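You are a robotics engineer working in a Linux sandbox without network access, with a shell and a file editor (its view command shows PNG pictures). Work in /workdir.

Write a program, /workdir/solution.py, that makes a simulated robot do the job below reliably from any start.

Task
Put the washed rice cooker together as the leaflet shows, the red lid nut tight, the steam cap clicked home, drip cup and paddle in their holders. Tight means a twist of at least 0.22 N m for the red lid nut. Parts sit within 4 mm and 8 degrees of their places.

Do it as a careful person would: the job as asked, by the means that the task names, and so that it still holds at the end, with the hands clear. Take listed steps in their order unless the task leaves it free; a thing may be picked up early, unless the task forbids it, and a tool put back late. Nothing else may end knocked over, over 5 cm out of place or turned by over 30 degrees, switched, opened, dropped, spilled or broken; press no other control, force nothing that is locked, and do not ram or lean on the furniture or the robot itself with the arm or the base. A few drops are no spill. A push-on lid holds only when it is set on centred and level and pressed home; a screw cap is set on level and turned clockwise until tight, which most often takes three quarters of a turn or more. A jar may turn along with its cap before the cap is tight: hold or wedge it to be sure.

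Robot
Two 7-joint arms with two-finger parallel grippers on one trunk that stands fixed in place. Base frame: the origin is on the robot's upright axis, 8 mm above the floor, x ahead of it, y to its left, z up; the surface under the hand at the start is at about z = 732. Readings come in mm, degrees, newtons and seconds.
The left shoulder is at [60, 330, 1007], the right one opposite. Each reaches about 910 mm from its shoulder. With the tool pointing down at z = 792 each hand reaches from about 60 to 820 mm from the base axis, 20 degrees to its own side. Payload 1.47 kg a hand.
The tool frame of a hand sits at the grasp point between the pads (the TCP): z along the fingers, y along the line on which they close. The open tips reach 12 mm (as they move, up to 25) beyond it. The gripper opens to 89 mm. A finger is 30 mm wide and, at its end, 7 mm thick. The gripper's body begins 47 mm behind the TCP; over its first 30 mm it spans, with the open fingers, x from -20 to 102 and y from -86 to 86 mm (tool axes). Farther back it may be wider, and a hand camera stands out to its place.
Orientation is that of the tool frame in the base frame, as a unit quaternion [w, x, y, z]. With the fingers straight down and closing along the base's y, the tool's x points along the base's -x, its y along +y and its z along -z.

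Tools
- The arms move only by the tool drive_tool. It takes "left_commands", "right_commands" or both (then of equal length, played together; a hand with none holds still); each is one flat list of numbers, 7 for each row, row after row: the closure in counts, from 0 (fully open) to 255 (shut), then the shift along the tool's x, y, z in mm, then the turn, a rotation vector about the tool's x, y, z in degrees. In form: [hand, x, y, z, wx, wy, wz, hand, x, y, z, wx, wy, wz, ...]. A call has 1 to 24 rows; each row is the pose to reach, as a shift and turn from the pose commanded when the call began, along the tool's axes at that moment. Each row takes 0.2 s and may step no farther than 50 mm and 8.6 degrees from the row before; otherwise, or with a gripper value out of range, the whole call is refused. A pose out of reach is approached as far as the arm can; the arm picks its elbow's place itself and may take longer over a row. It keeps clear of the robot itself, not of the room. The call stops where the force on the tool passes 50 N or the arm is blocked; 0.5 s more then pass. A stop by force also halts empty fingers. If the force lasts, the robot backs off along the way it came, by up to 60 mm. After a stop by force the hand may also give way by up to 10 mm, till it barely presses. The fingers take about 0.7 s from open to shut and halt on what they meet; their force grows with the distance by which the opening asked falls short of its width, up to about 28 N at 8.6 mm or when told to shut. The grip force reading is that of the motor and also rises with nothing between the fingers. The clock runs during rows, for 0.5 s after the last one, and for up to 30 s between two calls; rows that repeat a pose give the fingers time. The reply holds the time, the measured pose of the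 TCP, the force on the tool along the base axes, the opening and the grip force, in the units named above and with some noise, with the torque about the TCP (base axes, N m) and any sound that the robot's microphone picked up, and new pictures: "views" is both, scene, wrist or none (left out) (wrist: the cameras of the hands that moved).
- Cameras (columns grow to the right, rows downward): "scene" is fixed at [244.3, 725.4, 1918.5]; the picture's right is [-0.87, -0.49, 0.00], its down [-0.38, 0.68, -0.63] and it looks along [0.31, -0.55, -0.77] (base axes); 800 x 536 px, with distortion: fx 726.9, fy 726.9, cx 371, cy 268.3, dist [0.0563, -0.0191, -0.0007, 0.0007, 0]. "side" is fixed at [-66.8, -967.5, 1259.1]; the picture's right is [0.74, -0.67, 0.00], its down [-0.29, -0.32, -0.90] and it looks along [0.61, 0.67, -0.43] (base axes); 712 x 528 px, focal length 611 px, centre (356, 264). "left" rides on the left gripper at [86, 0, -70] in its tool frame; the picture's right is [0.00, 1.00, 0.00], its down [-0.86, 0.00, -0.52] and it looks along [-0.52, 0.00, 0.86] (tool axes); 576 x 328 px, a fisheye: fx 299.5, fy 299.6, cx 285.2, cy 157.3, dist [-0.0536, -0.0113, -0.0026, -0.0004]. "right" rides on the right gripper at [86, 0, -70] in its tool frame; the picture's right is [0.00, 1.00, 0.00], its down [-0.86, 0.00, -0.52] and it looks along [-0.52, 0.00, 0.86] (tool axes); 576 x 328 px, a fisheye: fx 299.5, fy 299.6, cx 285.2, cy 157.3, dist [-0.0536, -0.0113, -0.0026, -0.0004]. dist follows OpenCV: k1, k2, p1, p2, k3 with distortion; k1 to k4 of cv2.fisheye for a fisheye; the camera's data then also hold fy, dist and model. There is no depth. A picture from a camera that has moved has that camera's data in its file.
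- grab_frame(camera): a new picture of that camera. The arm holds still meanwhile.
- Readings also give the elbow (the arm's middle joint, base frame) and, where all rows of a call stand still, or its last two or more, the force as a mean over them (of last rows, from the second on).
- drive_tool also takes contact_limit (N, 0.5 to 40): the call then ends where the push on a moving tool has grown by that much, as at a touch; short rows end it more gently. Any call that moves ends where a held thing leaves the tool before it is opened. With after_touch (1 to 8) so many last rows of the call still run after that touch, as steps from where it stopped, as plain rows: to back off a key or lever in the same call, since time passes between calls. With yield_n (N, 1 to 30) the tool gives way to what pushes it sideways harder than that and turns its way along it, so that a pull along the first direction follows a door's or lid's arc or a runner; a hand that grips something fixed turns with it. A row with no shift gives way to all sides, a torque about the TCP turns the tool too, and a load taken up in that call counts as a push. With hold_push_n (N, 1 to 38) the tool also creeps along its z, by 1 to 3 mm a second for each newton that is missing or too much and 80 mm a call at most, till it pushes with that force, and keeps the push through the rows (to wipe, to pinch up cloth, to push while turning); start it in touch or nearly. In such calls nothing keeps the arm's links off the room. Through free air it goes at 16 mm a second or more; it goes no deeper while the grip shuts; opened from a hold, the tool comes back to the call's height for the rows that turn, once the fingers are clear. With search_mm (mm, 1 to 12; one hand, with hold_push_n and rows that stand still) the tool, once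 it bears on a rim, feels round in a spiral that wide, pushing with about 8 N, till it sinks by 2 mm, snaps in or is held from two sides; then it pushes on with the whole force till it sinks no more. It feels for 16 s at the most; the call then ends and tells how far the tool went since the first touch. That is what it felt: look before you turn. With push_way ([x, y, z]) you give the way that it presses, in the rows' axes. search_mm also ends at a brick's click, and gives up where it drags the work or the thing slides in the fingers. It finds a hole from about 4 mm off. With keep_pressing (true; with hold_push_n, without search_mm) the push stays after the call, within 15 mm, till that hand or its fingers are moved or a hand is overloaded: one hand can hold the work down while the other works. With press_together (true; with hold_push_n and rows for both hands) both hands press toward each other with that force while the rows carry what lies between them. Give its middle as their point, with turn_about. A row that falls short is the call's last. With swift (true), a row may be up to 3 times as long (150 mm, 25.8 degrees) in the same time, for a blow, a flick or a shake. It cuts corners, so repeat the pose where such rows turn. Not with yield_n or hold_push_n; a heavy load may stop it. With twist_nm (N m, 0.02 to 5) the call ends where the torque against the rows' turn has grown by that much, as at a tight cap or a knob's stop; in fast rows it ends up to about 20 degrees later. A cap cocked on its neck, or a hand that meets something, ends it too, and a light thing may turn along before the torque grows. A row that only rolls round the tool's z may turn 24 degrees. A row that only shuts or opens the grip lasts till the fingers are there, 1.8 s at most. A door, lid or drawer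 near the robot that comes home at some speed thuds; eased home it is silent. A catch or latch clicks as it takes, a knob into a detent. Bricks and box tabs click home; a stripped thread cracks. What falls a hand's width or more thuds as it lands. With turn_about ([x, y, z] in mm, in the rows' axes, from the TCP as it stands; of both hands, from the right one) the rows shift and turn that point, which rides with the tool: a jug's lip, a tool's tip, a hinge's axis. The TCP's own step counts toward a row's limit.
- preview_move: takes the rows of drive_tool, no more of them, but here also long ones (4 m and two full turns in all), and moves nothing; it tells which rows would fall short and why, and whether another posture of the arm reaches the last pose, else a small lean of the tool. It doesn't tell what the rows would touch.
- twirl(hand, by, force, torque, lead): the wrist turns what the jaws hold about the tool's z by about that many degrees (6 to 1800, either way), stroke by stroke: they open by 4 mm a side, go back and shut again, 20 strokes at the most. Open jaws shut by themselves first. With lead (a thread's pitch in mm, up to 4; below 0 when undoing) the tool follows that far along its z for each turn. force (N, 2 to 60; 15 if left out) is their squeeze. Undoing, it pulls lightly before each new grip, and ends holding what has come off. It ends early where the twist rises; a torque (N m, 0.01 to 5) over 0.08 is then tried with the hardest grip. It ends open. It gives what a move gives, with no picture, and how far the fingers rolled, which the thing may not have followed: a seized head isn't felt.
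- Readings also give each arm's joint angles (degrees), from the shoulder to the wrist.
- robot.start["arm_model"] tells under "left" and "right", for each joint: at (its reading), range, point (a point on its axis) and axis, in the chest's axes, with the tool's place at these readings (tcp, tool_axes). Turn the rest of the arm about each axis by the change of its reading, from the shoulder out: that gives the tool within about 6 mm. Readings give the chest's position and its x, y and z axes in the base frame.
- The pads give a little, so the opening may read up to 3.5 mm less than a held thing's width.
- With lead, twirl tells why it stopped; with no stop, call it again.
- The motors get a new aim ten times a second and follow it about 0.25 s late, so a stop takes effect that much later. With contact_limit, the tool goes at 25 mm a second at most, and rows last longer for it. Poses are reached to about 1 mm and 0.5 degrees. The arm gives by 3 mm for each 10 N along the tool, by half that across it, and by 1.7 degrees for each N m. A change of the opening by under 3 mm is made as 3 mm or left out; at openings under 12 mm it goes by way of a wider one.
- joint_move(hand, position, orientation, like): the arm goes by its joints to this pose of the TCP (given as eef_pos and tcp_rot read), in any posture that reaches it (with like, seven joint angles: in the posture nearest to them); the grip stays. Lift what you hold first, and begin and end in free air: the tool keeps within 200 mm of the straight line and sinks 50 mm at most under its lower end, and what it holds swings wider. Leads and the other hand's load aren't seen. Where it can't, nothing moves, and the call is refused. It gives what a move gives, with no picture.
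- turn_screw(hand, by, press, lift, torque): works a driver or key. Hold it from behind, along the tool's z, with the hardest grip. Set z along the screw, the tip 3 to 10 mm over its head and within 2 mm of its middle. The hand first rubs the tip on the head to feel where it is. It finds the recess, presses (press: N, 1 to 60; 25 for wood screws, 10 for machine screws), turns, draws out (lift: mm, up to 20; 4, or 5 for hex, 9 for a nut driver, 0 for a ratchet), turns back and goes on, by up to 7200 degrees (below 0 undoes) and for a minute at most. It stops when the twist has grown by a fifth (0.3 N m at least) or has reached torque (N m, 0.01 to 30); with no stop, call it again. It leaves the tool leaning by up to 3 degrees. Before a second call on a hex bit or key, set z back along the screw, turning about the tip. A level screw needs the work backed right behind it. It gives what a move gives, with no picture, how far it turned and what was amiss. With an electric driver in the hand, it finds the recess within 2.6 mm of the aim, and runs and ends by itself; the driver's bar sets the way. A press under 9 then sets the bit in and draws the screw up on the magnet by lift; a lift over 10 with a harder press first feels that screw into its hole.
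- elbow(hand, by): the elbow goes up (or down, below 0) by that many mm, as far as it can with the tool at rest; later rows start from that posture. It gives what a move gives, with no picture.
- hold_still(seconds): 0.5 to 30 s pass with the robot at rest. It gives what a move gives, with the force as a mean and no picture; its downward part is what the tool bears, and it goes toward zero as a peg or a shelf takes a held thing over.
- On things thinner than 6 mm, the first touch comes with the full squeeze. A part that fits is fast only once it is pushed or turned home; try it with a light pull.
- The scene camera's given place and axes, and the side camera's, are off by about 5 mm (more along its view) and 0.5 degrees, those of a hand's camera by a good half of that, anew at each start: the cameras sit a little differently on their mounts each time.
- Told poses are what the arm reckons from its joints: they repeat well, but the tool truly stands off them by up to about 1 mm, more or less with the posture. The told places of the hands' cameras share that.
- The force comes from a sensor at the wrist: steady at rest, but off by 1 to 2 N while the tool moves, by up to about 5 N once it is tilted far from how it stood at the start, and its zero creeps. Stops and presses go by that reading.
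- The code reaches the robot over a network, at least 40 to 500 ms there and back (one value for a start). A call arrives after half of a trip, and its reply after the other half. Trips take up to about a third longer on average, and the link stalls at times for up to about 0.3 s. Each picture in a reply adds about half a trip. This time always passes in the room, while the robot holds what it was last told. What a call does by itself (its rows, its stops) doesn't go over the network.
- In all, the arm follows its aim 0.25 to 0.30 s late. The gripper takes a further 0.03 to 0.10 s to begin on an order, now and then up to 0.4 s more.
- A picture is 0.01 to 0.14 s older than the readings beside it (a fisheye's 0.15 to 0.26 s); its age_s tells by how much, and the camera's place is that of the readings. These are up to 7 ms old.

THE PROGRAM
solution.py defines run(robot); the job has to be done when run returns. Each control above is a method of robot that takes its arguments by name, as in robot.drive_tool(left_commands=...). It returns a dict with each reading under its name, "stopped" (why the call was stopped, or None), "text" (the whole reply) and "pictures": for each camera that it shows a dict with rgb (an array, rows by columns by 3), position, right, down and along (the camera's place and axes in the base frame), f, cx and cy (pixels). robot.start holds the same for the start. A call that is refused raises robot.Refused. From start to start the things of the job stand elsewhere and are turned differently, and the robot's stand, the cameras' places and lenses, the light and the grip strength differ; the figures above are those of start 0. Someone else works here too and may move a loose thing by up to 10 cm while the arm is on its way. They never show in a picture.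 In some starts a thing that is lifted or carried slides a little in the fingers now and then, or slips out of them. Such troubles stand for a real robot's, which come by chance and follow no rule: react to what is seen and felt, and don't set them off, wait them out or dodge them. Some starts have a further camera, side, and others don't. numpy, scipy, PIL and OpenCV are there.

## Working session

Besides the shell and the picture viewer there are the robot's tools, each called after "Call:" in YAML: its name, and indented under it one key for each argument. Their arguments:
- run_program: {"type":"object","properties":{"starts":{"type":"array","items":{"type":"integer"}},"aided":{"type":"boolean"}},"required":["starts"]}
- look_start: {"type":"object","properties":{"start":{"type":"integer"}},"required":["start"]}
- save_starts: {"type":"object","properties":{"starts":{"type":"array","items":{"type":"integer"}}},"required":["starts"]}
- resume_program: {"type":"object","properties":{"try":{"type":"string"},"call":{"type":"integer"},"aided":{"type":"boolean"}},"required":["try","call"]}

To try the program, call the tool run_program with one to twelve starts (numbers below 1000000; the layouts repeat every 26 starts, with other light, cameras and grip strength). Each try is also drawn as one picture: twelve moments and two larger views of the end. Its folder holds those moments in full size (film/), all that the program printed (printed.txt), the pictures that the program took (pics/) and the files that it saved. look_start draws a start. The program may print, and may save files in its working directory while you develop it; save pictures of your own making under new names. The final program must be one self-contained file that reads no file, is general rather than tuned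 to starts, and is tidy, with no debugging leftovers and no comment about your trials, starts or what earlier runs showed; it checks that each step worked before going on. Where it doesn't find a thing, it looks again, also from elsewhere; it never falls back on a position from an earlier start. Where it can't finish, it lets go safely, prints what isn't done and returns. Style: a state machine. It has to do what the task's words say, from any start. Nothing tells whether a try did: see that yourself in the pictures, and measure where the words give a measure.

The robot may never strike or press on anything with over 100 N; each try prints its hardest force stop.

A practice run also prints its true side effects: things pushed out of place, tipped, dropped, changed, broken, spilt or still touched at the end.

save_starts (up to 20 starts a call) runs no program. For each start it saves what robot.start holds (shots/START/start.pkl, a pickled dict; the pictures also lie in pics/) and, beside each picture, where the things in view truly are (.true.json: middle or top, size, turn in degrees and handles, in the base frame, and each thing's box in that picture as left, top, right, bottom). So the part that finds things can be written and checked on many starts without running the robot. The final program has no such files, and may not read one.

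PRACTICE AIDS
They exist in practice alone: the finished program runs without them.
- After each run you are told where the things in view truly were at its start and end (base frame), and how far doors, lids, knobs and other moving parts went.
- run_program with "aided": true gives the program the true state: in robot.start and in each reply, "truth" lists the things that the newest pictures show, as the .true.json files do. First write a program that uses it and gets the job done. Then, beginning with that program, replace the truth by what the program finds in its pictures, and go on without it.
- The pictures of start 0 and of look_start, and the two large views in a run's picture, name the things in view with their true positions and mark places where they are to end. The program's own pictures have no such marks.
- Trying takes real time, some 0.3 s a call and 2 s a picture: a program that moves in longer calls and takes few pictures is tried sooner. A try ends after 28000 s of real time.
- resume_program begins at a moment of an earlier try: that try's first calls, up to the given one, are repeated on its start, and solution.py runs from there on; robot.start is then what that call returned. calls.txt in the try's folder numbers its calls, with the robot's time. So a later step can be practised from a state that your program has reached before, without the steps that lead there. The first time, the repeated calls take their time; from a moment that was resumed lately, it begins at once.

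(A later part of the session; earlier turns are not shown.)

```bash
cd /workdir; wc -l src/* dev/*.py; cat src/a_geom.py src/b_kit.py
```

```text
   173 src/a_geom.py
   166 src/b_kit.py
   270 src/c_vision.py
   209 src/d_arm.py
   186 src/e_plan.py
   420 src/f_job.py
    35 dev/arm0.py
    89 dev/base.py
    19 dev/c1.py
    18 dev/d1.py
    10 dev/d2.py
    36 dev/e1.py
    62 dev/e2.py
    28 dev/e3.py
    10 dev/ed.py
    70 dev/hook.py
    19 dev/lay.py
     6 dev/log.py
     7 dev/m1.py
    27 dev/m2.py
    16 dev/m3.py
    11 dev/m4.py
    19 dev/m5.py
     7 dev/m6.py
    23 dev/m7.py
    25 dev/m8.py
   120 dev/meas.py
     1 dev/model.py
    17 dev/mont.py
    23 dev/p1.py
    11 dev/p2.py
    21 dev/rep.py
    34 dev/rp.py
    11 dev/s1.py
    20 dev/sv.py
    10 dev/t1.py
     6 dev/t2.py
    13 dev/tab.py
    14 dev/tl.py
    34 dev/v.py
    13 dev/v1.py
    60 dev/v2.py
    83 dev/x0.py
     3 dev/x1.py
    10 dev/x2.py
    18 dev/x3.py
    24 dev/x4.py
    19 dev/x5.py
    15 dev/x6.py
    18 dev/z.py
  2559 total
"""Puts the washed rice cooker together, part by part, in the order of its leaflet.

Lengths are in mm, angles in degrees, forces in N. A pose is a 4 x 4 matrix in the base frame.
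"""
import itertools
import math
from dataclasses import dataclass, field

import cv2
import numpy as np
from scipy.spatial.transform import Rotation


# ---------------------------------------------------------------- geometry

def vec(*values):
    return np.array(values, float)


UP = vec(0, 0, 1)


def norm(v):
    return np.linalg.norm(v, axis=-1)


def unit(v):
    return v / (norm(v)[..., None] + 1e-12)


def rotation(turn):
    return Rotation.from_rotvec(turn, degrees=True).as_matrix()


def turn_of(matrix):
    return Rotation.from_matrix(matrix[..., :3, :3]).as_rotvec(degrees=True)


def frame(place=(0, 0, 0), turn=(0, 0, 0)):
    pose = np.eye(4)
    pose[:3, :3], pose[:3, 3] = rotation(turn), place
    return pose


def spin(angle):
    return frame(turn=(0, 0, angle))


def shifted(pose, shift):
    moved = pose.copy()
    moved[..., :3, 3] += shift
    return moved


def apply(pose, points):
    return np.asarray(points, float) @ pose[:3, :3].T + pose[:3, 3]


def bearing(v):
    return np.degrees(np.arctan2(v[..., 1], v[..., 0]))


def wrap(angle):
    return (angle + 180) % 360 - 180


def tilt_of(pose):
    return math.degrees(math.acos(np.clip(pose[2, 2], -1, 1)))


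def tool(heading, lean):
    """Fingers down and tipped by lean towards heading, which is the camera's side."""
    return spin(heading) @ frame(turn=(0, -lean, 0)) @ frame(turn=(180, 0, 0))


inv = np.linalg.inv


class Trouble(Exception):
    """A step did not work out."""


# ---------------------------------------------------------------- shapes
# edges(eye) gives rows of a point and its tangent on the lines that a camera at eye can see.

@dataclass
class Ring:
    radius: float
    z: float
    at: tuple = (0, 0)

    def edges(self, eye=None):
        a = np.linspace(0, 2 * math.pi, 12 + int(self.radius / 2), endpoint=False)
        out, along = np.c_[np.cos(a), np.sin(a), 0 * a], np.c_[-np.sin(a), np.cos(a), 0 * a]
        return np.c_[vec(*self.at, self.z) + self.radius * out, along]


@dataclass
class Line:
    corners: list

    def edges(self, eye=None):
        corners, rows = np.array(self.corners, float), []
        for a, b in zip(corners, corners[1:]):
            length = norm(b - a)
            trim = min(3 / length, .25)
            rows += [[*(a + t * (b - a)), *unit(b - a)] for t in np.linspace(trim, 1 - trim, 3 + int(length / 12))]
        return np.array(rows)


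@dataclass
class Tube:
    outer: float
    low: float
    high: float
    inner: float = -1e3
    at: tuple = (0, 0)

    def distance(self, p):
        r = np.hypot(p[..., 0] - self.at[0], p[..., 1] - self.at[1])
        return outside(np.maximum(r - self.outer, self.inner - r),
                       np.maximum(p[..., 2] - self.high, self.low - p[..., 2]))

    def outline(self):
        return [row[:3] for z in (self.low, self.high) for row in Ring(self.outer, z, self.at).edges()[::2]]

    def edges(self, eye):
        towards = eye[:2] - self.at
        if norm(towards) < self.outer + .12 * abs(eye[2] - self.high):
            return np.zeros((0, 6))
        side = math.degrees(math.acos(self.outer / norm(towards)))
        return np.vstack([Line(apply(frame((*self.at, 0), (0, 0, bearing(towards) + angle)),
                                     [(self.outer, 0, self.low), (self.outer, 0, self.high)])).edges()
                          for angle in (side, -side)])


@dataclass
class Box:
    x: tuple
    y: tuple
    z: tuple
    bevel: float = 0
    draft: float = 0

    def distance(self, p):
        return outside(*(np.maximum(p[..., i] - high, low - p[..., i])
                         for i, (low, high) in enumerate((self.x, self.y, self.z))))

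    def outline(self):
        return list(itertools.product(*(np.linspace(low, high, 2 + int((high - low) / 45))
                                        for low, high in (self.x, self.y, self.z))))

    def edges(self, eye):
        spans = np.array([self.x, self.y, self.z], float)
        middle, half, axes = spans.mean(1), np.ptp(spans, axis=1) / 2 - self.bevel, np.eye(3)
        rows = [np.zeros((0, 6))]
        for i, a, b in itertools.product(range(3), (-1, 1), (-1, 1)):
            faces = np.array([a * axes[i - 1], b * axes[i - 2]])
            point = middle + faces.sum(0) * half
            if np.prod(faces @ (eye - point)) < 0:
                out = unit(np.cross(axes[i], eye - point))
                point += self.bevel * out * np.sign(out @ faces.sum(0))
                ends = np.array([point - axes[i] * half, point + axes[i] * half])
                ends[:, :2] -= np.sign(ends - middle)[:, :2] * self.draft * (self.z[1] - ends[:, 2:])
                rows.append(Line(ends).edges())
        return np.vstack(rows)


def outside(*gaps):
    gaps = np.stack(gaps)
    return np.sqrt((np.maximum(gaps, 0) ** 2).sum(0)) + np.minimum(gaps.max(0), 0)


# ---------------------------------------------------------------- the kit
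# Each thing is described standing upright, with its foot at z = 0 and x pointing away from the user.

ROUND = tuple(range(0, 360, 15))
TWOFOLD = (0, 180)
WARMER, REDDER, BLUER = vec(7, -7, 0), vec(1.8, -1.8, 0), vec(-2, 2, 7)
LIGHTER, DARKER, PALER = vec(1.5, 1.5, 1.5), vec(-1, -1, -1), vec(4, -2, 1)


@dataclass
class Blob:
    """At height z round a thing's axis, there is more of this colour at radius inner than at outer."""
    inner: float
    outer: float
    z: float
    colour: np.ndarray


@dataclass
class Hold:
    """A family of grips: the pads close on width round point, and stay above point's height."""
    point: tuple
    width: float
    headings: tuple
    leans: tuple
    play: float = 14
    cost: float = 0
    seats: bool = True
    touches: float = 0
    rest: np.ndarray = field(default_factory=frame)


@dataclass
class Part:
    """Solids take up room; marks are edges to see, the outline first. The part slides by entry into its seat on host."""
    label: str
    solids: list
    marks: list
    blobs: list
    turns: tuple = (0,)
    holds: list = ()
    host: str = None
    seat: np.ndarray = None
    entry: float = 0
    on_block: np.ndarray = None
    rests: list = field(default_factory=lambda: [frame()])
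    points_at: tuple = None


def rectangle(x, y, z):
    return Line([(x, y, z), (-x, y, z), (-x, -y, z), (x, -y, z), (x, y, z)])


def pair(box):
    return [box, Box(box.x, (-box.y[1], -box.y[0]), box.z, box.bevel)]


POSTS = pair(Box((93.6, 106.2), (8.7, 18), (124, 149), 1.5))
HOLDERS = [Box((-29, 29), (113.2, 143), (48, 72.5), .5), Box((-33, 33), (-137.7, -123.1), (28, 70), .5)]
EARS = pair(Box((-20, 20), (93.5, 106), (92, 112), 2.5))
HANDLE = Box((-57.8, -44.1), (-25.9, 25.9), (24, 40), 2.5)
PADDLE_FLAT = frame((-32, 0, 5), (0, 90, 0))

KIT = {
    'body': Part(
        'cooker body',
        [Tube(106.5, 0, 120, 81), Tube(101, 0, 123, 85), Tube(90, 0, 33), Box((-125, -90), (-56, 56), (0, 100)),
         *POSTS, *HOLDERS],
        [Ring(101.4, 125), Ring(80.8, 122), *POSTS, *HOLDERS],
        [Blob(92, 150, 124, WARMER)]),
    'block': Part(
        'draining block',
        [Box((-65, 65), (-50, 50), (0, 22)), Box((27, 43), (-35, 35), (0, 42))],
        [rectangle(65, 50, 22)],
        [Blob(44, 88, 22, BLUER)], TWOFOLD),
    'pot': Part(
        'inner pot',
        [Tube(79, 0, 94, 75.5), Tube(88, 90, 94, 75.5), Tube(79, 0, 3), *EARS],
        [Ring(87.9, 94.3), Ring(75.4, 94.3), *EARS],
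        [Blob(72, 105, 94, DARKER)], TWOFOLD,
        [Hold((0, 100, 94.3), 12, TWOFOLD, range(0, 91, 10), touches=.01)],
        'body', frame((0, 0, 35)), 92),
    'insert': Part(
        'steaming insert',
        [Tube(68.5, 0, 16), Tube(5, 16, 44), Tube(8, 44, 61.5)],
        [Ring(68.7, 16.5), Tube(7.9, 44, 61.4), Ring(7.9, 61.4)],
        [Blob(58, 82, 16, WARMER), Blob(28, 82, 16, WARMER)], ROUND,
        [Hold((0, 0, 38), 16, (0,), (0, 8, 15, 22))],
        'pot', frame((0, 0, 4)), 92),
    'gasket': Part(
        'sealing gasket',
        [Tube(87.3, 8, 14, 70), Tube(74, 0, 14, 70)],
        [Ring(87.3, 14), Ring(69.4, 14)],
        [Blob(78, 102, 14, WARMER), Blob(78, 52, 14, WARMER)], ROUND,
        [Hold((0, 78.3, 5), 19, TWOFOLD, (0, 15, 30))],
        'pot', frame((0, 0, 88)), 8),
    'plate': Part(
        'pressure plate',
        [Tube(86.5, 6, 10), Tube(68, 0, 10), Tube(7, 10, 47), Tube(4.7, 10, 53, at=(52, 0)),
         Box((85, 105.5), (-7.6, 7.6), (6, 10))],
        [Ring(86.5, 10), Line([(87, -7.6, 10), (105.3, -7.6, 10), (105.3, 7.6, 10), (87, 7.6, 10)]),
         Tube(4.7, 12, 53, at=(52, 0)), Ring(4.7, 53, (52, 0)), Tube(6.8, 12, 30)],
        [Blob(75, 100, 10, WARMER), Blob(35, 100, 10, WARMER)], (0,),
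        [Hold((0, 0, 13), 14, ROUND, (0, 15, 30, 45, 55, 65))],
        'gasket', frame((0, 0, 7.6)), 14, points_at=(100, 0, 0)),
    'lid': Part(
        'lid shell',
        [Tube(88, 0, 19), Tube(85, 0, 23), HANDLE],
        [Ring(86.1, 22), Ring(7.7, 24), Ring(5.5, 24, (52, 0)), Ring(5.3, 24, (12, 52)), Ring(9.4, 24, (12, 52)),
         Ring(8.5, 24, (12, -52)), HANDLE],
        [Blob(74, 108, 23, WARMER), Blob(74, 108, 23, LIGHTER), Blob(28, 108, 23, LIGHTER)], (0,),
        [Hold((-51, 0, 26), 14, (90, 270), (0, 15, -15, 30))],
        'plate', frame((0, 0, 9.4)), 44),
    'nut': Part(
        'red lid nut',
        [Tube(19.5, 0, 22)],
        [Ring(18.9, 23.5)],
        [Blob(11, 42, 22, REDDER)], ROUND,
        [Hold((0, 0, 5), 41, (0,), (0, 12, 25, 40))],
        'lid', frame((0, 0, 24)), 14),
    'cap': Part(
        'steam cap',
        [Tube(19, 12, 22), Tube(14, 12, 26), Tube(8, 0, 12)],
        [Ring(19.2, 22.8), Ring(9.7, 26.3), Ring(8.2, 26.3), Ring(5.2, 26.3), Ring(3.7, 26.3)],
        [Blob(14, 30, 24, DARKER)], ROUND,
        [Hold((0, 0, 15), 38, (0,), (0, 15, 30, 45, 55))],
        'lid', frame((12, -52, 12)), 12, frame((-35, -20, 10))),
    'pin': Part(
        'float pin',
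        [Tube(7, 20, 29), Tube(4.5, 0, 20)],
        [Ring(6.9, 29), Tube(4.6, 0, 17), Ring(4.3, 0)],
        [Blob(3, 16, 29, REDDER)], ROUND,
        [Hold((0, 0, 21), 14, (0,), (0, 15, 30, 45, 55))],
        'lid', frame((12, 52, 4)), 20, frame((-40, 25, 5))),
    'weight': Part(
        'pressure weight',
        [Tube(13, 0, 23), Tube(7, 0, 25.5)],
        [Ring(13, 24), Tube(13, 0, 23), Ring(13, 0)],
        [Blob(6, 32, 24, DARKER), Blob(6, 32, 24, WARMER)], ROUND,
        [Hold((0, 0, 6), 26, (0,), (0, 15, 30, 45))],
        'lid', frame((52, 0, 28)), 16),
    'paddle': Part(
        'rice paddle',
        [Box((-2.5, 2.5), (-28, 28), (0, 62)), Box((-5, 5), (-10, 10), (62, 165))],
        [Box((-5.2, 5.2), (-10, 10), (80, 165), 3),
         *(Line([(0, side * 27.8, 12), (0, side * 27.8, 54.5), (0, side * 10, 81)]) for side in (-1, 1))],
        [Blob(17, 48, 6, WARMER), Blob(17, 48, 6, LIGHTER)], TWOFOLD,
        [Hold((0, 0, 130), 20, (0,), (0, 20, -20, 40, -40)),
         Hold((93, 0, 1.5), 20, (180,), (25, 35, 45, 55), touches=1.5, rest=PADDLE_FLAT)],
        'body', frame((0, -130.5, 30), (0, 0, 90)), 41, frame((35, 0, 5)), [PADDLE_FLAT]),
    'cup': Part(
        'drip cup',
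        pair(Box((-25, 25), (9.5, 11), (0, 48))),
        [rectangle(24.9, 10.8, 48), rectangle(23.7, 9.6, 48), Box((-24.9, 24.9), (-10.8, 10.8), (0, 48), 1, .03)],
        [Blob(7, 48, 26, PALER)], TWOFOLD,
        [Hold((0, 5, 37), 50, (90,), (0, 10, 15, 20)), Hold((0, -3, 37), 50, (90,), (0, 15)),
         Hold((0, 0, 37), 50, (90,), (30, 45, 60)), Hold((0, 0, 30), 22, (0,), (0, 15, 30, 45)),
         Hold((-14, 0, 30), 22, (0,), (35, 45, 55, 65), cost=1),
         Hold((-10, 0, 28), 22, (-45, -30, -15, 15, 30, 45), (45, 55, 65), play=50, cost=4, seats=False)],
        'body', frame((0, 127.8, 50)), 23),
}
ORDER = [name for name, part in KIT.items() if part.host]
ON_BLOCK = [name for name, part in KIT.items() if part.on_block is not None]
SEARCH_ORDER = ['gasket', 'lid', 'pot', 'body', 'insert', 'plate', 'nut', 'block', 'weight', 'cup']
```

```bash
cd /workdir; cat src/d_arm.py
```

```text
# ---------------------------------------------------------------- the arms

OPEN = 88.8
CAMERA_AT = vec(86, 0, -70)
CAMERA_ALONG = vec(-.52, 0, .86)
PAD = vec(0, 0, 15)


def tip_reach(opening):
    """How far the fingertips stand beyond the TCP: they swing forward as they close."""
    return math.sqrt(55 ** 2 - (opening / 2 - 9) ** 2) - 30.5


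OPEN_FINGERS = [Line([(x, side * y, z) for x, y, z in corners]) for side in (-1, 1) for corners in (
    [(14, 44, 10), (-14, 44, 10), (-14, 44.1, -24)], [(15, 47, 10.75), (15, 55, 10.75)],
    [(15, 52.2, 11), (15, 52.2, -4)])]


def finger_boxes(opening):
    """What the fingers hide from their camera, in the tool frame."""
    tip, pad = tip_reach(opening), opening / 2
    return [Box((-x, x), sorted((side * (pad + inner), side * (pad + outer))), (tip - back, tip - front))
            for side in (-1, 1)
            for x, inner, outer, front, back in
            ((15.5, 0, 10, 0, 40), (17, 3, 16, 22, 60), (19, 8, 25, 42, 75), (19, 8, 50, 60, 80))]


def hand_spheres(opening):
    """The hand as spheres (x, y, z, radius) in the tool frame."""
    tip, pad = tip_reach(opening), opening / 2
    finger = [(x, pad + 4, tip - back, 4) for x in (-12, 0, 12) for back in (3, 14)]
    finger += [(x, pad + 6, tip - 28, 6) for x in (-10, 10)]
    finger += [(x, y, z, r) for x in (-10, 10) for y, z, r in
               ((pad + 10, tip - 45, 8), (pad + 24, tip - 60, 10), (pad / 2 + 45, -68, 16))]
    spheres = finger + [(x, -y, z, r) for x, y, z, r in finger]
    spheres += [(0, y, -68, 22) for y in (-24, 0, 24)]
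    spheres += [(0, 0, -112, 42), (48, 0, -92, 24), (86, 0, -68, 23), (88, 0, -95, 25), (-38, 0, -148, 36),
                (0, 0, -165, 48), (0, 0, -215, 50), (0, 0, -260, 50)]
    return np.array(spheres, float)


class Chain:
    """Kinematics of one arm, for many postures at once."""

    def __init__(self, start, side):
        model = start['arm_model'][side]
        chest = shifted(frame(), start['chest position'])
        chest[:3, :3] = np.transpose(start['chest axes'])
        self.zero = vec(*model['at'])
        self.low, self.high = np.transpose(model['range'])
        self.points = apply(chest, model['point'])
        self.axes = unit(np.array(model['axis']) @ chest[:3, :3].T)
        self.tool = chest @ frame(model['tcp'], turn_of(np.transpose(model['tool_axes'])))
        self.shoulder = self.points[0]
        self.roll_sense = round(self.axes[6] @ self.tool[:3, 2])

    def forward(self, joints):
        """Tool poses, and a point and the direction of each joint's axis."""
        pose = np.tile(np.eye(4), (len(joints), 1, 1))
        points, axes = [], []
        for point, axis, angle in zip(self.points, self.axes, (joints - self.zero).T):
            points.append(pose[:, :3, :3] @ point + pose[:, :3, 3])
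            axes.append(pose[:, :3, :3] @ axis)
            step = np.tile(np.eye(4), (len(joints), 1, 1))
            step[:, :3, :3] = rotation(angle[:, None] * axis)
            step[:, :3, 3] = point - step[:, :3, :3] @ point
            pose = pose @ step
        return pose @ self.tool, np.stack(points, 1), np.stack(axes, 1)

    def solve(self, poses, seed=None, rise=0):
        """Elbow-up joint angles for the poses, and how strained each is (inf: out of reach, or when raised by rise)."""
        poses = np.asarray(poses)
        joints = np.zeros((len(poses), 7)) + (vec(0, 10, 0, 90, 0, 60, 0) if seed is None else seed)
        if seed is None:
            joints[:, 0] = self.axes[0, 2] * bearing(poses[:, :3, 3] - 200 * poses[:, :3, 2] - self.shoulder)
        ease = vec(1, 1, .05, 1, 1, 1, 3)
        for _ in range(45):
            now, points, axes = self.forward(joints)
            miss = np.c_[poses[:, :3, 3] - now[:, :3, 3],
                         200 * np.radians(turn_of(poses[:, :3, :3] @ now[:, :3, :3].transpose(0, 2, 1)))]
            if norm(miss).max() < .05:
                break
            slopes = np.concatenate([np.cross(axes, now[:, None, :3, 3] - points), 200 * axes], 2)
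            eased = slopes * ease[:, None]
            step = eased @ np.linalg.solve(slopes.transpose(0, 2, 1) @ eased + 50 * np.eye(6), miss[..., None])
            step = np.degrees(step[..., 0])
            step *= np.minimum(1, 15 / (np.abs(step[:, :6]).max(1, keepdims=True) + 1e-9))
            joints += step
            joints[:, 6] = wrap(joints[:, 6])
            joints[:, :6] = np.clip(joints[:, :6], self.low[:6], self.high[:6])
        reach = np.maximum(norm(points[:, 5] - self.shoulder), norm(points[:, 5] + rise * UP - self.shoulder))
        room = np.minimum(joints - self.low, self.high - joints).min(1)
        strain = (np.maximum(reach - 590, 0) / 35) ** 2 + (np.maximum(300 - reach, 0) / 50) ** 2 \
            + (joints[:, 4] / 90) ** 2 + (joints[:, 6] / 130) ** 2 + (np.maximum(joints[:, 5] - 110, 0) / 30) ** 2
        return joints, np.where((norm(miss) < .5) & (reach < (643 if rise else 647)) & (room > 6), strain, np.inf)


class Arm:
    """One arm: its latest readings, the pose that it was last told, and its moves."""

    def __init__(self, robot, side):
        self.robot, self.side = robot, side
        self.chain = Chain(robot.start, side)
        self.closure, self.heard = 0, ''
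        self.read(robot.start)
        self.aim = self.pose

    def read(self, reply):
        w, x, y, z = reply[self.side + '_tcp_rot']
        self.pose = frame(reply[self.side + '_eef_pos'], Rotation.from_quat([x, y, z, w]).as_rotvec(degrees=True))
        self.joints = vec(*reply[self.side + '_joint angles'])
        self.force = vec(*reply[self.side + '_contact_force'])
        self.torque = vec(*reply[self.side + '_wrist_torque'])
        self.width = reply[self.side + '_width']
        self.stopped = reply['stopped']
        self.heard += ' '.join(line for line in reply['text'].splitlines() if 'heard' in line)

    def drive(self, poses, **options):
        rows = [[self.closure, *step[:3, 3], *turn_of(step)] for step in inv(self.aim) @ np.array(poses)]
        self.read(self.robot.drive_tool(**{self.side + '_commands': np.ravel(rows).tolist()}, **options))
        self.aim = self.pose if self.stopped else poses[-1]

    def glide(self, goal, stride=20, twist=6, **options):
        """Goes straight to goal; tells whether it got there without a stop."""
        start = self.aim
        shift, turn = (goal - start)[:3, 3], turn_of(inv(start) @ goal)
        count = max(1, math.ceil(max(norm(shift) / stride, norm(turn) / twist)))
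        poses = [shifted(start @ frame(turn=turn * t), shift * t) for t in np.arange(1, count + 1) / count]
        for first in range(0, count, 24):
            self.drive(poses[first:first + 24], **options)
            if self.stopped:
                return False
        return True

    def nudge(self, shift, stride=20, **options):
        return self.glide(shifted(self.aim, shift), stride, **options)

    def settle(self, goal, point):
        """Works off the joints' friction until the readings put point (tool frame) where goal has it."""
        for gain in (.8, .6, .5, .5, .5):
            miss, turn = apply(goal, point) - apply(self.pose, point), turn_of(inv(self.pose) @ goal)
            if norm(miss[:2]) < .45 and abs(miss[2]) < 1 and norm(turn) < .6:
                return
            aim = self.aim @ frame(point, turn * gain * (norm(turn) > .3)) @ frame(-vec(*point))
            self.glide(shifted(aim, miss * gain))

    def reach(self, goal, point):
        self.glide(goal)
        self.settle(goal, point)

    def sink(self, goal, limit, stride=4):
        """Goes straight down to goal's height; tells whether something that bears limit stopped it."""
        for _ in range(4):
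            before = self.pose[2, 3]
            if self.nudge((goal - self.pose)[2, 3] * UP, stride, contact_limit=limit):
                return False
            if before - self.pose[2, 3] < 1:
                break
        return True

    def screw(self, angle, twist, pitch=0, **options):
        """Rolls the hand by angle, following a thread; tells whether it got there without a stop."""
        steps = np.linspace(0, angle, 1 + max(1, math.ceil(abs(angle) / twist)))[1:]
        self.drive([self.aim @ frame((0, 0, pitch * step / 360), (0, 0, step)) for step in steps], **options)
        return not self.stopped

    def swing(self, pose, joints, splits=3):
        """Goes to pose by the joints, in halves where the robot refuses the whole way."""
        x, y, z, w = Rotation.from_matrix(pose[:3, :3]).as_quat().tolist()
        try:
            self.read(self.robot.joint_move(hand=self.side, position=pose[:3, 3].tolist(),
                                            orientation=[w, x, y, z], like=joints.tolist()))
        except self.robot.Refused:
            if not splits:
                raise
            middle = (self.joints + joints) / 2
            self.swing(self.chain.forward(middle[None])[0][0], middle, splits - 1)
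            self.swing(pose, joints, splits - 1)
        self.aim = self.pose if self.stopped else pose
        self.check_way()

    def ferry(self, pose, joints):
        """Goes the same way as swing, but starts and ends softly, so that a load is not shaken loose."""
        probe = self.chain.forward(np.linspace(self.joints, joints, 11))[0]
        steps = inv(probe[:-1]) @ probe[1:]
        count = 3 + 10 * max(norm(steps[:, :3, 3]).max() / 20, norm(turn_of(steps)).max() / 4.5)
        legs = math.ceil(count / 24)
        eased = np.sin(np.linspace(0, math.pi / 2, 1 + math.ceil(count / legs))[1:]) ** 2
        start, ends = self.joints, (np.array([self.aim, pose]) - probe[[0, -1]])[:, :3, 3]
        for leg in range(legs):
            t = (leg + eased[:, None]) / legs
            self.drive(shifted(self.chain.forward(start + t * (joints - start))[0], np.c_[1 - t, t] @ ends))
            self.check_way()

    def check_way(self):
        if self.stopped:
            raise Trouble('the %s arm was stopped on its way: %s' % (self.side, self.stopped))

    def fingers(self, opening):
        closure = round(float(np.clip(255 * (1 - opening / OPEN), 0, 255)))
        if closure != self.closure:
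            self.closure = closure
            self.drive([self.aim])

    def picture(self):
        self.read(self.robot.hold_still(seconds=.5))
        return self.robot.grab_frame(camera=self.side)['pictures'][self.side]
```

```bash
cd /workdir; cat src/c_vision.py
```

```text
# ---------------------------------------------------------------- seeing

TABLE_ABOUT = 732
SURE = .45


class View:
    """A picture from a hand's fisheye camera, with maps of its edges and colours."""

    def __init__(self, picture, hand, opening, mount):
        told = frame(picture['position'], turn_of(np.transpose([picture[k] for k in ('right', 'down', 'along')])))
        self.pose, self.hand = told @ mount, hand
        self.focal, self.centre = vec(picture['f'], picture['fy']), vec(picture['cx'], picture['cy'])
        self.bend = np.r_[picture['dist'][::-1], 1]
        rgb = picture['rgb'].astype(np.float32)
        self.light = cv2.GaussianBlur((rgb / 255) ** 2.2, (0, 0), .6)
        self.log = np.log(cv2.GaussianBlur(rgb, (0, 0), .9) + 12)
        gx, gy = (cv2.Sobel(self.log, cv2.CV_32F, *way, scale=1 / 8) for way in ((1, 0), (0, 1)))
        xx, yy, xy = (gx * gx).mean(2), (gy * gy).mean(2), (gx * gy).mean(2)
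        self.grain = cv2.GaussianBlur(np.dstack([xx - yy, 2 * xy]) / (xx + yy + .035 ** 2)[..., None], (0, 0), .8)
        rows, columns = np.indices(rgb.shape[:2])
        self.clear = (np.hypot(columns - self.centre[0], rows - self.centre[1]) < .98 * self.focal[0]).astype(np.uint8)
        self.clear[:3] = self.clear[-14:] = self.clear[:, :3] = self.clear[:, -3:] = 0
        for box in finger_boxes(opening) if opening is not None else ():
            corners = self.project(apply(hand, box.outline()))
            cv2.fillConvexPoly(self.clear, cv2.convexHull(corners.round().astype(np.int32)), 0)
        warmth = cv2.blur(self.log @ WARMER, (5, 5))
        self.bare = np.clip(1.9 - warmth + np.percentile(warmth[self.clear > 0], 25), .25, 1)

    def project(self, points):
        local = (points - self.pose[:3, 3]) @ self.pose[:3, :3]
        r = np.hypot(local[..., 0], local[..., 1]) + 1e-9
        angle = np.minimum(np.arctan2(r, local[..., 2]), 1.35)
        return local[..., :2] * (angle * np.polyval(self.bend, angle ** 2) / r)[..., None] * self.focal + self.centre

    def overlooks(self, places):
        """Whether the camera looks down on each place steeply enough."""
        return unit(self.pose[:3, 3] - places)[..., 2] > .68

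    def lookup(self, image, pixels):
        index = np.clip(pixels + .5, 0, vec(*image.shape[1::-1]) - 1).astype(np.int32)
        return image[index[..., 1], index[..., 0]]

    def trace(self, poses, edges):
        """Pixels and normals in the picture of edges placed at each of the poses."""
        turn = poses[:, :3, :3].transpose(0, 2, 1)
        points = edges[:, :3] @ turn + poses[:, None, :3, 3]
        pixels = self.project(points)
        return pixels, unit(self.project(points + .2 * edges[:, 3:] @ turn) - pixels)[..., ::-1] * (-1, 1)

    def snap(self, pixels, normals, reach):
        """How far along each normal the nearest strong edge lies; nan where there is none."""
        steps = np.arange(-reach - 1, reach + 1.1, .5)
        line = pixels[:, None] + normals[:, None] * steps[:, None]
        along = normals[:, None, ::-1] * (-1, 1)
        profile = sum(cv2.remap(self.light, (line + k * along).astype(np.float32), None, cv2.INTER_CUBIC)
                      for k in (-1.2, 0, 1.2)).clip(0) / 3
        slope = norm(profile[:, 2:] - profile[:, :-2])
        shade = np.log(profile ** (1 / 2.2) + .08)
        contrast = norm(shade[:, 4:] - shade[:, :-4])
        before, here, after = slope[:, :-2], slope[:, 1:-1], slope[:, 2:]
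        free = self.lookup(self.clear, line) > 0
        peak = (here >= before) & (here > after) & (contrast > .07) & free[:, 4:] & free[:, :-4]
        merit = peak * np.sqrt(contrast) * np.exp(-.8 * (steps[2:-2] / reach) ** 2)
        offset = steps[2:-2] + .25 * (before - after) / np.minimum(before - 2 * here + after, -1e-9)
        best = np.arange(len(pixels)), merit.argmax(1)
        return np.where(peak[best], offset[best], np.nan)


def agreement(views, edges, poses):
    """For each pose, how well the edges (one array for each view) lie on edges of the pictures."""
    total, seen = np.zeros(len(poses)), np.zeros(len(poses))
    for view, lines in zip(views, edges):
        pixels, normals = view.trace(poses, lines)
        grain, clear = view.lookup(view.grain, pixels), view.lookup(view.clear, pixels)
        x, y = normals[..., 0], normals[..., 1]
        total += (clear * (grain[..., 0] * (x * x - y * y) + grain[..., 1] * 2 * x * y)).sum(1)
        seen += clear.sum(1)
    return total / np.maximum(seen, .6 * max(map(len, edges)) + 1)


def likeness(views, blobs, places):
    """For each place, how well the colours round it suit the blobs."""
    total, seen = np.zeros(len(places)), np.zeros(len(places))
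    spokes = Ring(1, 0).edges()[:, :3]
    for view, blob in itertools.product(views, blobs):
        near = view.overlooks(places)
        inner, outer = (view.project(places[near, None] + radius * spokes + blob.z * UP)
                        for radius in (blob.inner, blob.outer))
        clear, image = view.lookup(view.clear, inner) * view.lookup(view.clear, outer), view.log @ blob.colour
        excess = np.clip(view.lookup(image, inner) - view.lookup(image, outer), -.5, 1)
        total[near] += (clear * excess * view.lookup(view.bare, outer)).sum(1)
        seen[near] += clear.sum(1)
    return total / np.maximum(seen, 10 * len(blobs))


def varied(pose, changes, pivot=frame()):
    """The pose shifted and turned by each row (x, y, z, turn about x, y, z) of changes, in its frame pivot."""
    changes = np.array(changes, float)
    steps = np.tile(np.eye(4), (len(changes), 1, 1))
    steps[:, :3, :3], steps[:, :3, 3] = rotation(changes[:, 3:]), changes[:, :3]
    return pose @ pivot @ steps @ inv(pivot)


def grid(*spans):
    """All combinations of values; each span is (limit, step), or 0 for a value that stays 0."""
    return list(itertools.product(*(np.arange(-span[0], span[0] + 1e-6, span[1]) if span else [0] for span in spans)))


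def sweep(views, edges, pose, changes, pivot=frame()):
    poses = varied(pose, changes, pivot)
    return poses[agreement(views, edges, poses).argmax()]


def fit(views, edges, guess, spread, prior=None, pivot=frame()):
    """Refines a pose on the pictures' edges, with spread (6 sigmas) round prior. Gives it and its share of hits."""
    pose, prior = guess, guess if prior is None else prior
    stiffness = 1 / np.square(np.maximum(spread, 1e-3))
    for reach in (4, 3, 2, 2):
        probes = varied(pose, np.r_[np.zeros((1, 6)), .01 * np.eye(6)], pivot)
        slopes, offsets = [], []
        for view, lines in zip(views, edges):
            pixels, normals = view.trace(probes, lines)
            clear = view.lookup(view.clear, pixels[0]) > 0
            if clear.any():
                slopes.append(((pixels[1:] - pixels[0]) * normals[0]).sum(2).T[clear] / .01)
                offsets.append(view.snap(pixels[0, clear], normals[0, clear], reach))
        if not offsets:
            return guess, 0
        slopes, offsets = np.vstack(slopes), np.nan_to_num(np.concatenate(offsets), nan=1e3)
        away, step = inv(prior @ pivot) @ pose @ pivot, np.zeros(6)
        for scale in np.geomspace(reach, reach / 2.2, 6):
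            weights = 1 / (1 + ((offsets - slopes @ step) / scale) ** 2) ** 2
            step = np.linalg.solve(slopes.T @ (slopes * weights[:, None]) + np.diag(stiffness),
                                   slopes.T @ (weights * offsets) - stiffness * np.r_[away[:3, 3], turn_of(away)])
        pose = varied(pose, [step], pivot)[0]
    return pose, (abs(offsets - slopes @ step) < 1).sum() / max(len(offsets), .35 * max(map(len, edges)), 10)


def best_fit(fits):
    return max(fits, key=lambda found: found[1])


def camera_mount(pictures):
    """How the camera really sits against its told place, from (picture, hand pose) pairs with open fingers."""
    views = [View(picture, hand, None, frame()) for picture, hand in pictures]
    for view in views:
        view.pose = inv(view.hand) @ view.pose
    edges = [np.vstack([line.edges() for line in OPEN_FINGERS])] * len(views)
    guesses = varied(frame(), grid((9, .75), (9, .75), (6, 2), 0, 0, 0))
    seen, share = best_fit(fit(views, edges, guess, (5, 5, 5, .3, .3, .3), frame(), frame(CAMERA_AT))
                           for guess in guesses[np.argsort(-agreement(views, edges, guesses))[:4]])
    return inv(views[0].pose) @ inv(seen) @ views[0].pose, share


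class World:
    """Where the table and the things are believed to be."""

    def __init__(self):
        self.table = TABLE_ABOUT
        self.poses = {}

    def gap(self, points, skip=(), extra=None):
        """Distance of each point from the nearest thing."""
        gap = np.full(points.shape[:-1], 150.0)
        for name, pose in {**self.poses, **(extra or {})}.items():
            near = norm(points - pose[:3, 3]) < 260
            if name not in skip and near.any():
                local = apply(inv(pose), points[near])
                gap[near] = np.min([gap[near]] + [solid.distance(local) for solid in KIT[name].solids], 0)
        return gap

    def edges(self, name, pose, views):
        """For each view, those of the thing's marks that nothing hides."""
        found = []
        for view in views:
            lines = np.vstack([mark.edges(apply(inv(pose), view.pose[:3, 3])) for mark in KIT[name].marks])
            points = apply(pose, lines[:, :3])
            rays = points[:, None] + unit(view.pose[:3, 3] - points)[:, None] * np.linspace(2.5, 5, 50).cumsum()[:, None]
            found.append(lines[self.gap(rays, extra={name: pose}).min(1) > -.3])
        return found

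    def track(self, name, views, prior, spread, pivot=frame()):
        """Fits a thing that is expected near prior; a fit farther off wins only where it is clearly better."""
        edges = self.edges(name, prior, views)
        near, share = fit(views, edges, prior, spread, prior, pivot)
        loosest = np.argsort(spread[:3])[1:]
        guess = sweep(views, edges, prior, grid(*(i in loosest and (3 * spread[i], .7) for i in range(6))), pivot)
        far, better = fit(views, self.edges(name, guess, views), guess, spread, prior, pivot)
        return (far, better) if better > share + .08 else (near, share)

    def places(self, around=(680, -70), reach=(350, 750), height=0):
        return vec(*around[:2], self.table + height) + grid((reach[0], 7), (reach[1], 7), 0)

    def candidates(self, name, views, places):
        """The few places, clear of the other things, at which the colours suit the thing best."""
        blob = KIT[name].blobs[0]
        scores, found = likeness(views, KIT[name].blobs, places), []
        ring = .8 * blob.inner * Ring(1, 0).edges()[:, :3] + min(blob.z, 20) * UP
        for _ in range(40):
            place, score = places[scores.argmax()], scores.max()
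            if score < .3 or len(found) == 5:
                break
            scores[norm(places - place) < 25] = 0
            if self.gap(place + ring, (name,)).min() > 0:
                found.append((place, score))
        return found

    def find(self, name, views, places, leeway=1):
        """The pose in which the thing rests at one of the places, and how sure that is."""
        part, fits = KIT[name], [(None, 0)]
        rest = part.rests[0]
        level, spread = inv(rest), (9, 9, leeway, 0, 0, 9)
        marks = [mark.edges(apply(level, 1e4 * UP)) for mark in part.marks]
        circular = isinstance(part.marks[0], Ring)
        span = (min(.6 * (part.blobs[0].outer - part.blobs[0].inner), 27.5), 2.5)
        changes = grid(span, span, leeway > 4 and (leeway, 4), 0, 0, not circular and (180, 6))
        for place, score in self.candidates(name, views, places):
            if score < best_fit(fits)[1]:
                break
            near = [view for view in views if view.overlooks(place)]
            outline = [marks[0] if circular else np.vstack(marks)] * len(near)
            pose = sweep(near, outline, frame(place) @ rest, changes, level)
            pose, _ = fit(near, outline, pose, spread, pivot=level)
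            if circular and part.turns != ROUND:
                pose = sweep(near, [np.vstack(marks[1:])] * len(near), pose, grid(0, 0, 0, 0, 0, (180, 1)))
            pose, share = fit(near, self.edges(name, pose, near), pose, spread, pivot=level)
            fits.append((pose, share * score))
        return best_fit(fits)

    def find_block(self, views):
        """The block hardly stands out from the table, so it is found from the red pin in it."""
        home = KIT['pin'].on_block
        pin, _ = self.find('pin', views, self.places(height=home[2, 3]))
        if pin is None:
            return None, 0
        near = [view for view in views if view.overlooks(pin[:3, 3])]
        outline = [KIT['block'].marks[0].edges()] * len(near)
        pose = sweep(near, outline, pin @ inv(home), grid((2, 2), (2, 2), 0, 0, 0, (180, 2)), home)
        return fit(near, outline, pose, (9, 9, 1, 0, 0, 9))

    def set_block(self, pose, names):
        self.poses['block'] = pose
        self.poses.update({name: pose @ KIT[name].on_block for name in names})

    def take_stock(self, views):
        """Looks for the things that are not known yet; the first of them also gives the table's height."""
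        for name in SEARCH_ORDER:
            if name not in self.poses:
                pose, merit = self.find_block(views) if name == 'block' else \
                    self.find(name, views, self.places(), 3 if self.poses else 24)
                if merit > SURE:
                    self.poses[name] = pose
                    self.table = np.median([self.poses[known][2, 3] for known in SEARCH_ORDER if known in self.poses])
                    if name == 'block':
                        self.set_block(pose, ON_BLOCK)
        for name in self.poses.keys() & SEARCH_ORDER:
            self.poses[name][2, 3] = self.table

    def seat_of(self, name):
        """Where the part belongs. Parts with play in their host are drawn towards the body's axis."""
        part, body = KIT[name], self.poses['body']
        seat = self.poses[part.host] @ part.seat
        if part.host in ('pot', 'gasket'):
            seat[:2, 3] = (seat[:2, 3] + body[:2, 3]) / 2
        if part.points_at:
            return frame(seat[:3, 3], (0, 0, bearing(apply(body, part.points_at) - seat[:3, 3])))
        return seat
```

```bash
cd /workdir; cat src/e_plan.py
```

```text
# ---------------------------------------------------------------- planning

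DETOUR = 5


@dataclass
class Grip:
    """The hand's pose in the frame of the part that it holds."""
    pose: np.ndarray
    hold: Hold
    cost: float

    @property
    def opening(self):
        return self.hold.width + self.hold.play


@dataclass
class Stance:
    """An arm's posture with which it has a grip on a part that lies at pose."""
    pose: np.ndarray
    joints: np.ndarray
    cost: float


@dataclass
class Move:
    side: str
    grip: Grip
    pick: Stance
    put: Stance
    final: bool = False

    @property
    def cost(self):
        return self.grip.cost + self.pick.cost + self.put.cost


def grips_of(part):
    grips = []
    for hold in part.holds:
        for heading, lean in itertools.product(hold.headings, hold.leans):
            hand, tip = tool(heading, lean), tip_reach(hold.width)
            bite = apply(hand, (-13 * np.clip(lean / 40, -1, 1), 0, tip - max(abs(lean) - 50, 0) * .35))
            bite[2] = apply(hand, [(-15, 0, tip), (15, 0, tip)])[:, 2].min()
            pose = inv(hold.rest) @ shifted(hand, hold.point - bite)
            grips.append(Grip(pose, hold, hold.cost + (lean / 45) ** 2 + (not hold.seats) * abs(heading) / 15))
    return grips


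class Planner:
    """Chooses grips, resting spots and ways for the arms."""

    def __init__(self, world, chains):
        self.world, self.chains = world, chains
        self.area = None

    def arm_gap(self, side, joints, opening, skip=(), extra=None):
        """Room round hand and forearm in each posture; bulky links count as a little larger."""
        poses, points, _ = self.chains[side].forward(joints)
        spheres = hand_spheres(opening)
        centres = spheres[:, :3] @ poses[:, :3, :3].transpose(0, 2, 1) + poses[:, None, :3, 3]
        forearm = points[:, 5:6] + np.linspace(0, 1, 5)[:, None] * (points[:, 3:4] - points[:, 5:6])
        centres, radii = np.concatenate([centres, forearm], 1), np.r_[spheres[:, 3], [55] * 5]
        gap = np.minimum(self.world.gap(centres, skip, extra), centres[..., 2] - self.world.table) - radii
        return (gap * np.where(radii < 7, 3, 1)).min(1)

    def stances(self, name, side, grip, poses):
        """For each of the poses, the best way to have this grip on the part there."""
        turns, chain = KIT[name].turns, self.chains[side]
        options = (np.array(poses)[:, None] @ np.array([spin(turn) for turn in turns])).reshape(-1, 4, 4)
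        hands = options @ grip.pose
        joints, cost = np.zeros((len(options), 7)), np.full(len(options), np.inf)
        near = (hands[:, 2, 2] < .05) & (norm(hands[:, :3, 3] - 247 * hands[:, :3, 2] - chain.shoulder) < 720)
        if near.any():
            joints[near], cost[near] = chain.solve(hands[near], rise=max(KIT[name].entry + 20, 50))
        found = []
        for pose, rows in zip(poses, np.arange(len(options)).reshape(len(poses), -1)):
            some = rows[np.isfinite(cost[rows])]
            if len(some):
                gap = self.arm_gap(side, joints[some], grip.opening, extra={name: pose})
                cost[some] += np.where(gap > 1, 4 / np.maximum(gap, 1), np.inf)
            best = rows[cost[rows].argmin()]
            found.append(Stance(options[best], joints[best], cost[best]))
        return found

    def viewpoints(self, place):
        """(side, pose, joints) from which a hand's camera has the place in the middle of its picture."""
        found = []
        for side, chain in sorted(self.chains.items(), key=lambda item: norm(place - item[1].shoulder)):
            hands = np.array([tool(bearing(place - chain.shoulder) + aside, lean)
                              for aside, lean in ((0, 31), (35, 50), (-35, 50), (0, 12), (0, 55), (0, 65))])
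            hands[:, :3, 3] = place - hands[:, :3, :3] @ (CAMERA_AT + 330 * CAMERA_ALONG)
            hands[:, 2, 3] = np.maximum(hands[:, 2, 3], self.world.table + 260)
            joints, strain = chain.solve(hands)
            usable = np.isfinite(strain) & (self.arm_gap(side, joints, OPEN) > 30)
            found += [(side, hands[i], joints[i]) for i in np.flatnonzero(usable)]
        return found

    def free_spots(self, name):
        """Poses in which the part can rest on the table, within reach of both arms."""
        part, spots = KIT[name], []
        hull = [p for solid in part.solids for p in solid.outline()]
        headings = (0,) if part.turns == ROUND else range(0, 360, 30)
        places = sorted(itertools.product(range(400, 720, 40), range(-440, 441, 40)),
                        key=lambda place: math.dist(place, (520, 0)))
        chosen = []
        for place in places:
            if len(chosen) < 6 and all(math.dist(place, other) > 110 for other in chosen):
                for rest, heading in itertools.product(part.rests, headings):
                    pose = frame((*place, self.world.table), (0, 0, heading)) @ rest
                    points = apply(pose, hull)
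                    if self.world.gap(np.vstack([points, points.mean(0)]), (name,)).min() > 30 and self.on_table(points):
                        spots.append(pose)
                        chosen += [place] * (place not in chosen)
        return spots

    def on_table(self, points):
        return all(cv2.pointPolygonTest(self.area, (x, y), False) >= 0 for x, y, _ in points)

    def mark_table(self):
        """Whatever lies between the things as they were found is table."""
        feet = [apply(pose, KIT[name].solids[0].outline()) for name, pose in self.world.poses.items()]
        self.area = cv2.convexHull(np.vstack(feet)[:, :2].astype(np.float32))

    def next_move(self, name, goal):
        """The move that takes the part to goal or, where no grip suits both ends, to a spot from which one does."""
        ways = list(itertools.product(self.chains, grips_of(KIT[name])))
        ends = [Move(side, grip, *self.stances(name, side, grip, [self.world.poses[name], goal]), final=True)
                for side, grip in ways]
        options = [(move.cost, move) for move in ends if move.grip.hold.seats]
        spots = self.free_spots(name) if min(cost for cost, _ in options) > DETOUR else []
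        if spots:
            firsts = sorted(ends, key=lambda move: move.grip.cost + move.pick.cost)[:6]
            lasts = sorted((move for _, move in options), key=lambda move: move.grip.cost + move.put.cost)[:6]
            onward = np.min([[move.grip.cost + move.put.cost + stance.cost
                              for stance in self.stances(name, move.side, move.grip, spots)] for move in lasts], 0)
            for first in firsts:
                for put, rest in zip(self.stances(name, first.side, first.grip, spots), onward):
                    move = Move(first.side, first.grip, first.pick, put)
                    options.append((DETOUR + move.cost / 2 + rest, move))
        cost, move = min(options, key=lambda option: option[0])
        if not np.isfinite(cost):
            raise Trouble('no grip found for the %s' % KIT[name].label)
        return move

    def route(self, arm, goal, joints, load=None):
        """Waypoints (pose, joints) of a low way to goal that keeps the arm and its load (name, pose in hand) clear."""
        chain, opening = arm.chain, min(arm.width, OPEN)
        skip = load[:1] if load else ()

        def room(postures):
            gap = self.arm_gap(arm.side, postures, opening, skip)
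            if load:
                hull = apply(load[1], [p for solid in KIT[load[0]].solids for p in solid.outline()])
                points = np.array([apply(pose, hull) for pose in chain.forward(postures)[0]])
                gap = np.minimum(gap, np.minimum(self.world.gap(points, skip), points[..., 2] - self.world.table).min(1))
            return gap

        def raised(pose, seed):
            """The pose itself and some above it, drawn towards the shoulder where they are out of reach."""
            inward = unit((chain.shoulder - pose[:3, 3]) * (1, 1, 0))
            found = [(0, pose, seed)]
            for rise in (40, 90, 140, 200, 270):
                poses = [shifted(pose, rise * UP + back * inward) for back in (0, 12, 30, 60, 110)]
                postures, strain = chain.solve(poses, found[-1][2])
                found += [(rise, poses[i], postures[i]) for i in np.flatnonzero(np.isfinite(strain))[:1]]
            return found

        ends = room(np.array([arm.joints, joints]))
        pairs = sorted(itertools.product(raised(arm.pose, arm.joints), raised(goal, joints)),
                       key=lambda pair: sum(rise + 30 * (rise > 0) for rise, _, _ in pair))
        for margin in (22, 8):
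            for (rise, *out), (fall, *over) in pairs:
                way = [out] * (rise > 0) + [over] * (fall > 0) + [(goal, joints)]
                stops = [arm.joints] + [posture for _, posture in way]
                path = np.vstack([np.linspace(a, b, 3 + int(np.abs(b - a).max() / 2.5))
                                  for a, b in zip(stops, stops[1:])])
                places = chain.forward(path)[0][:, :2, 3]
                needed = np.minimum(ends[0] - 4 + .1 * norm(places - places[0]),
                                    ends[1] - 4 + .1 * norm(places - places[-1]))
                if (room(path) > np.minimum(needed, margin)).all():
                    return way
        raise Trouble('no clear way for the %s arm' % arm.side)
```

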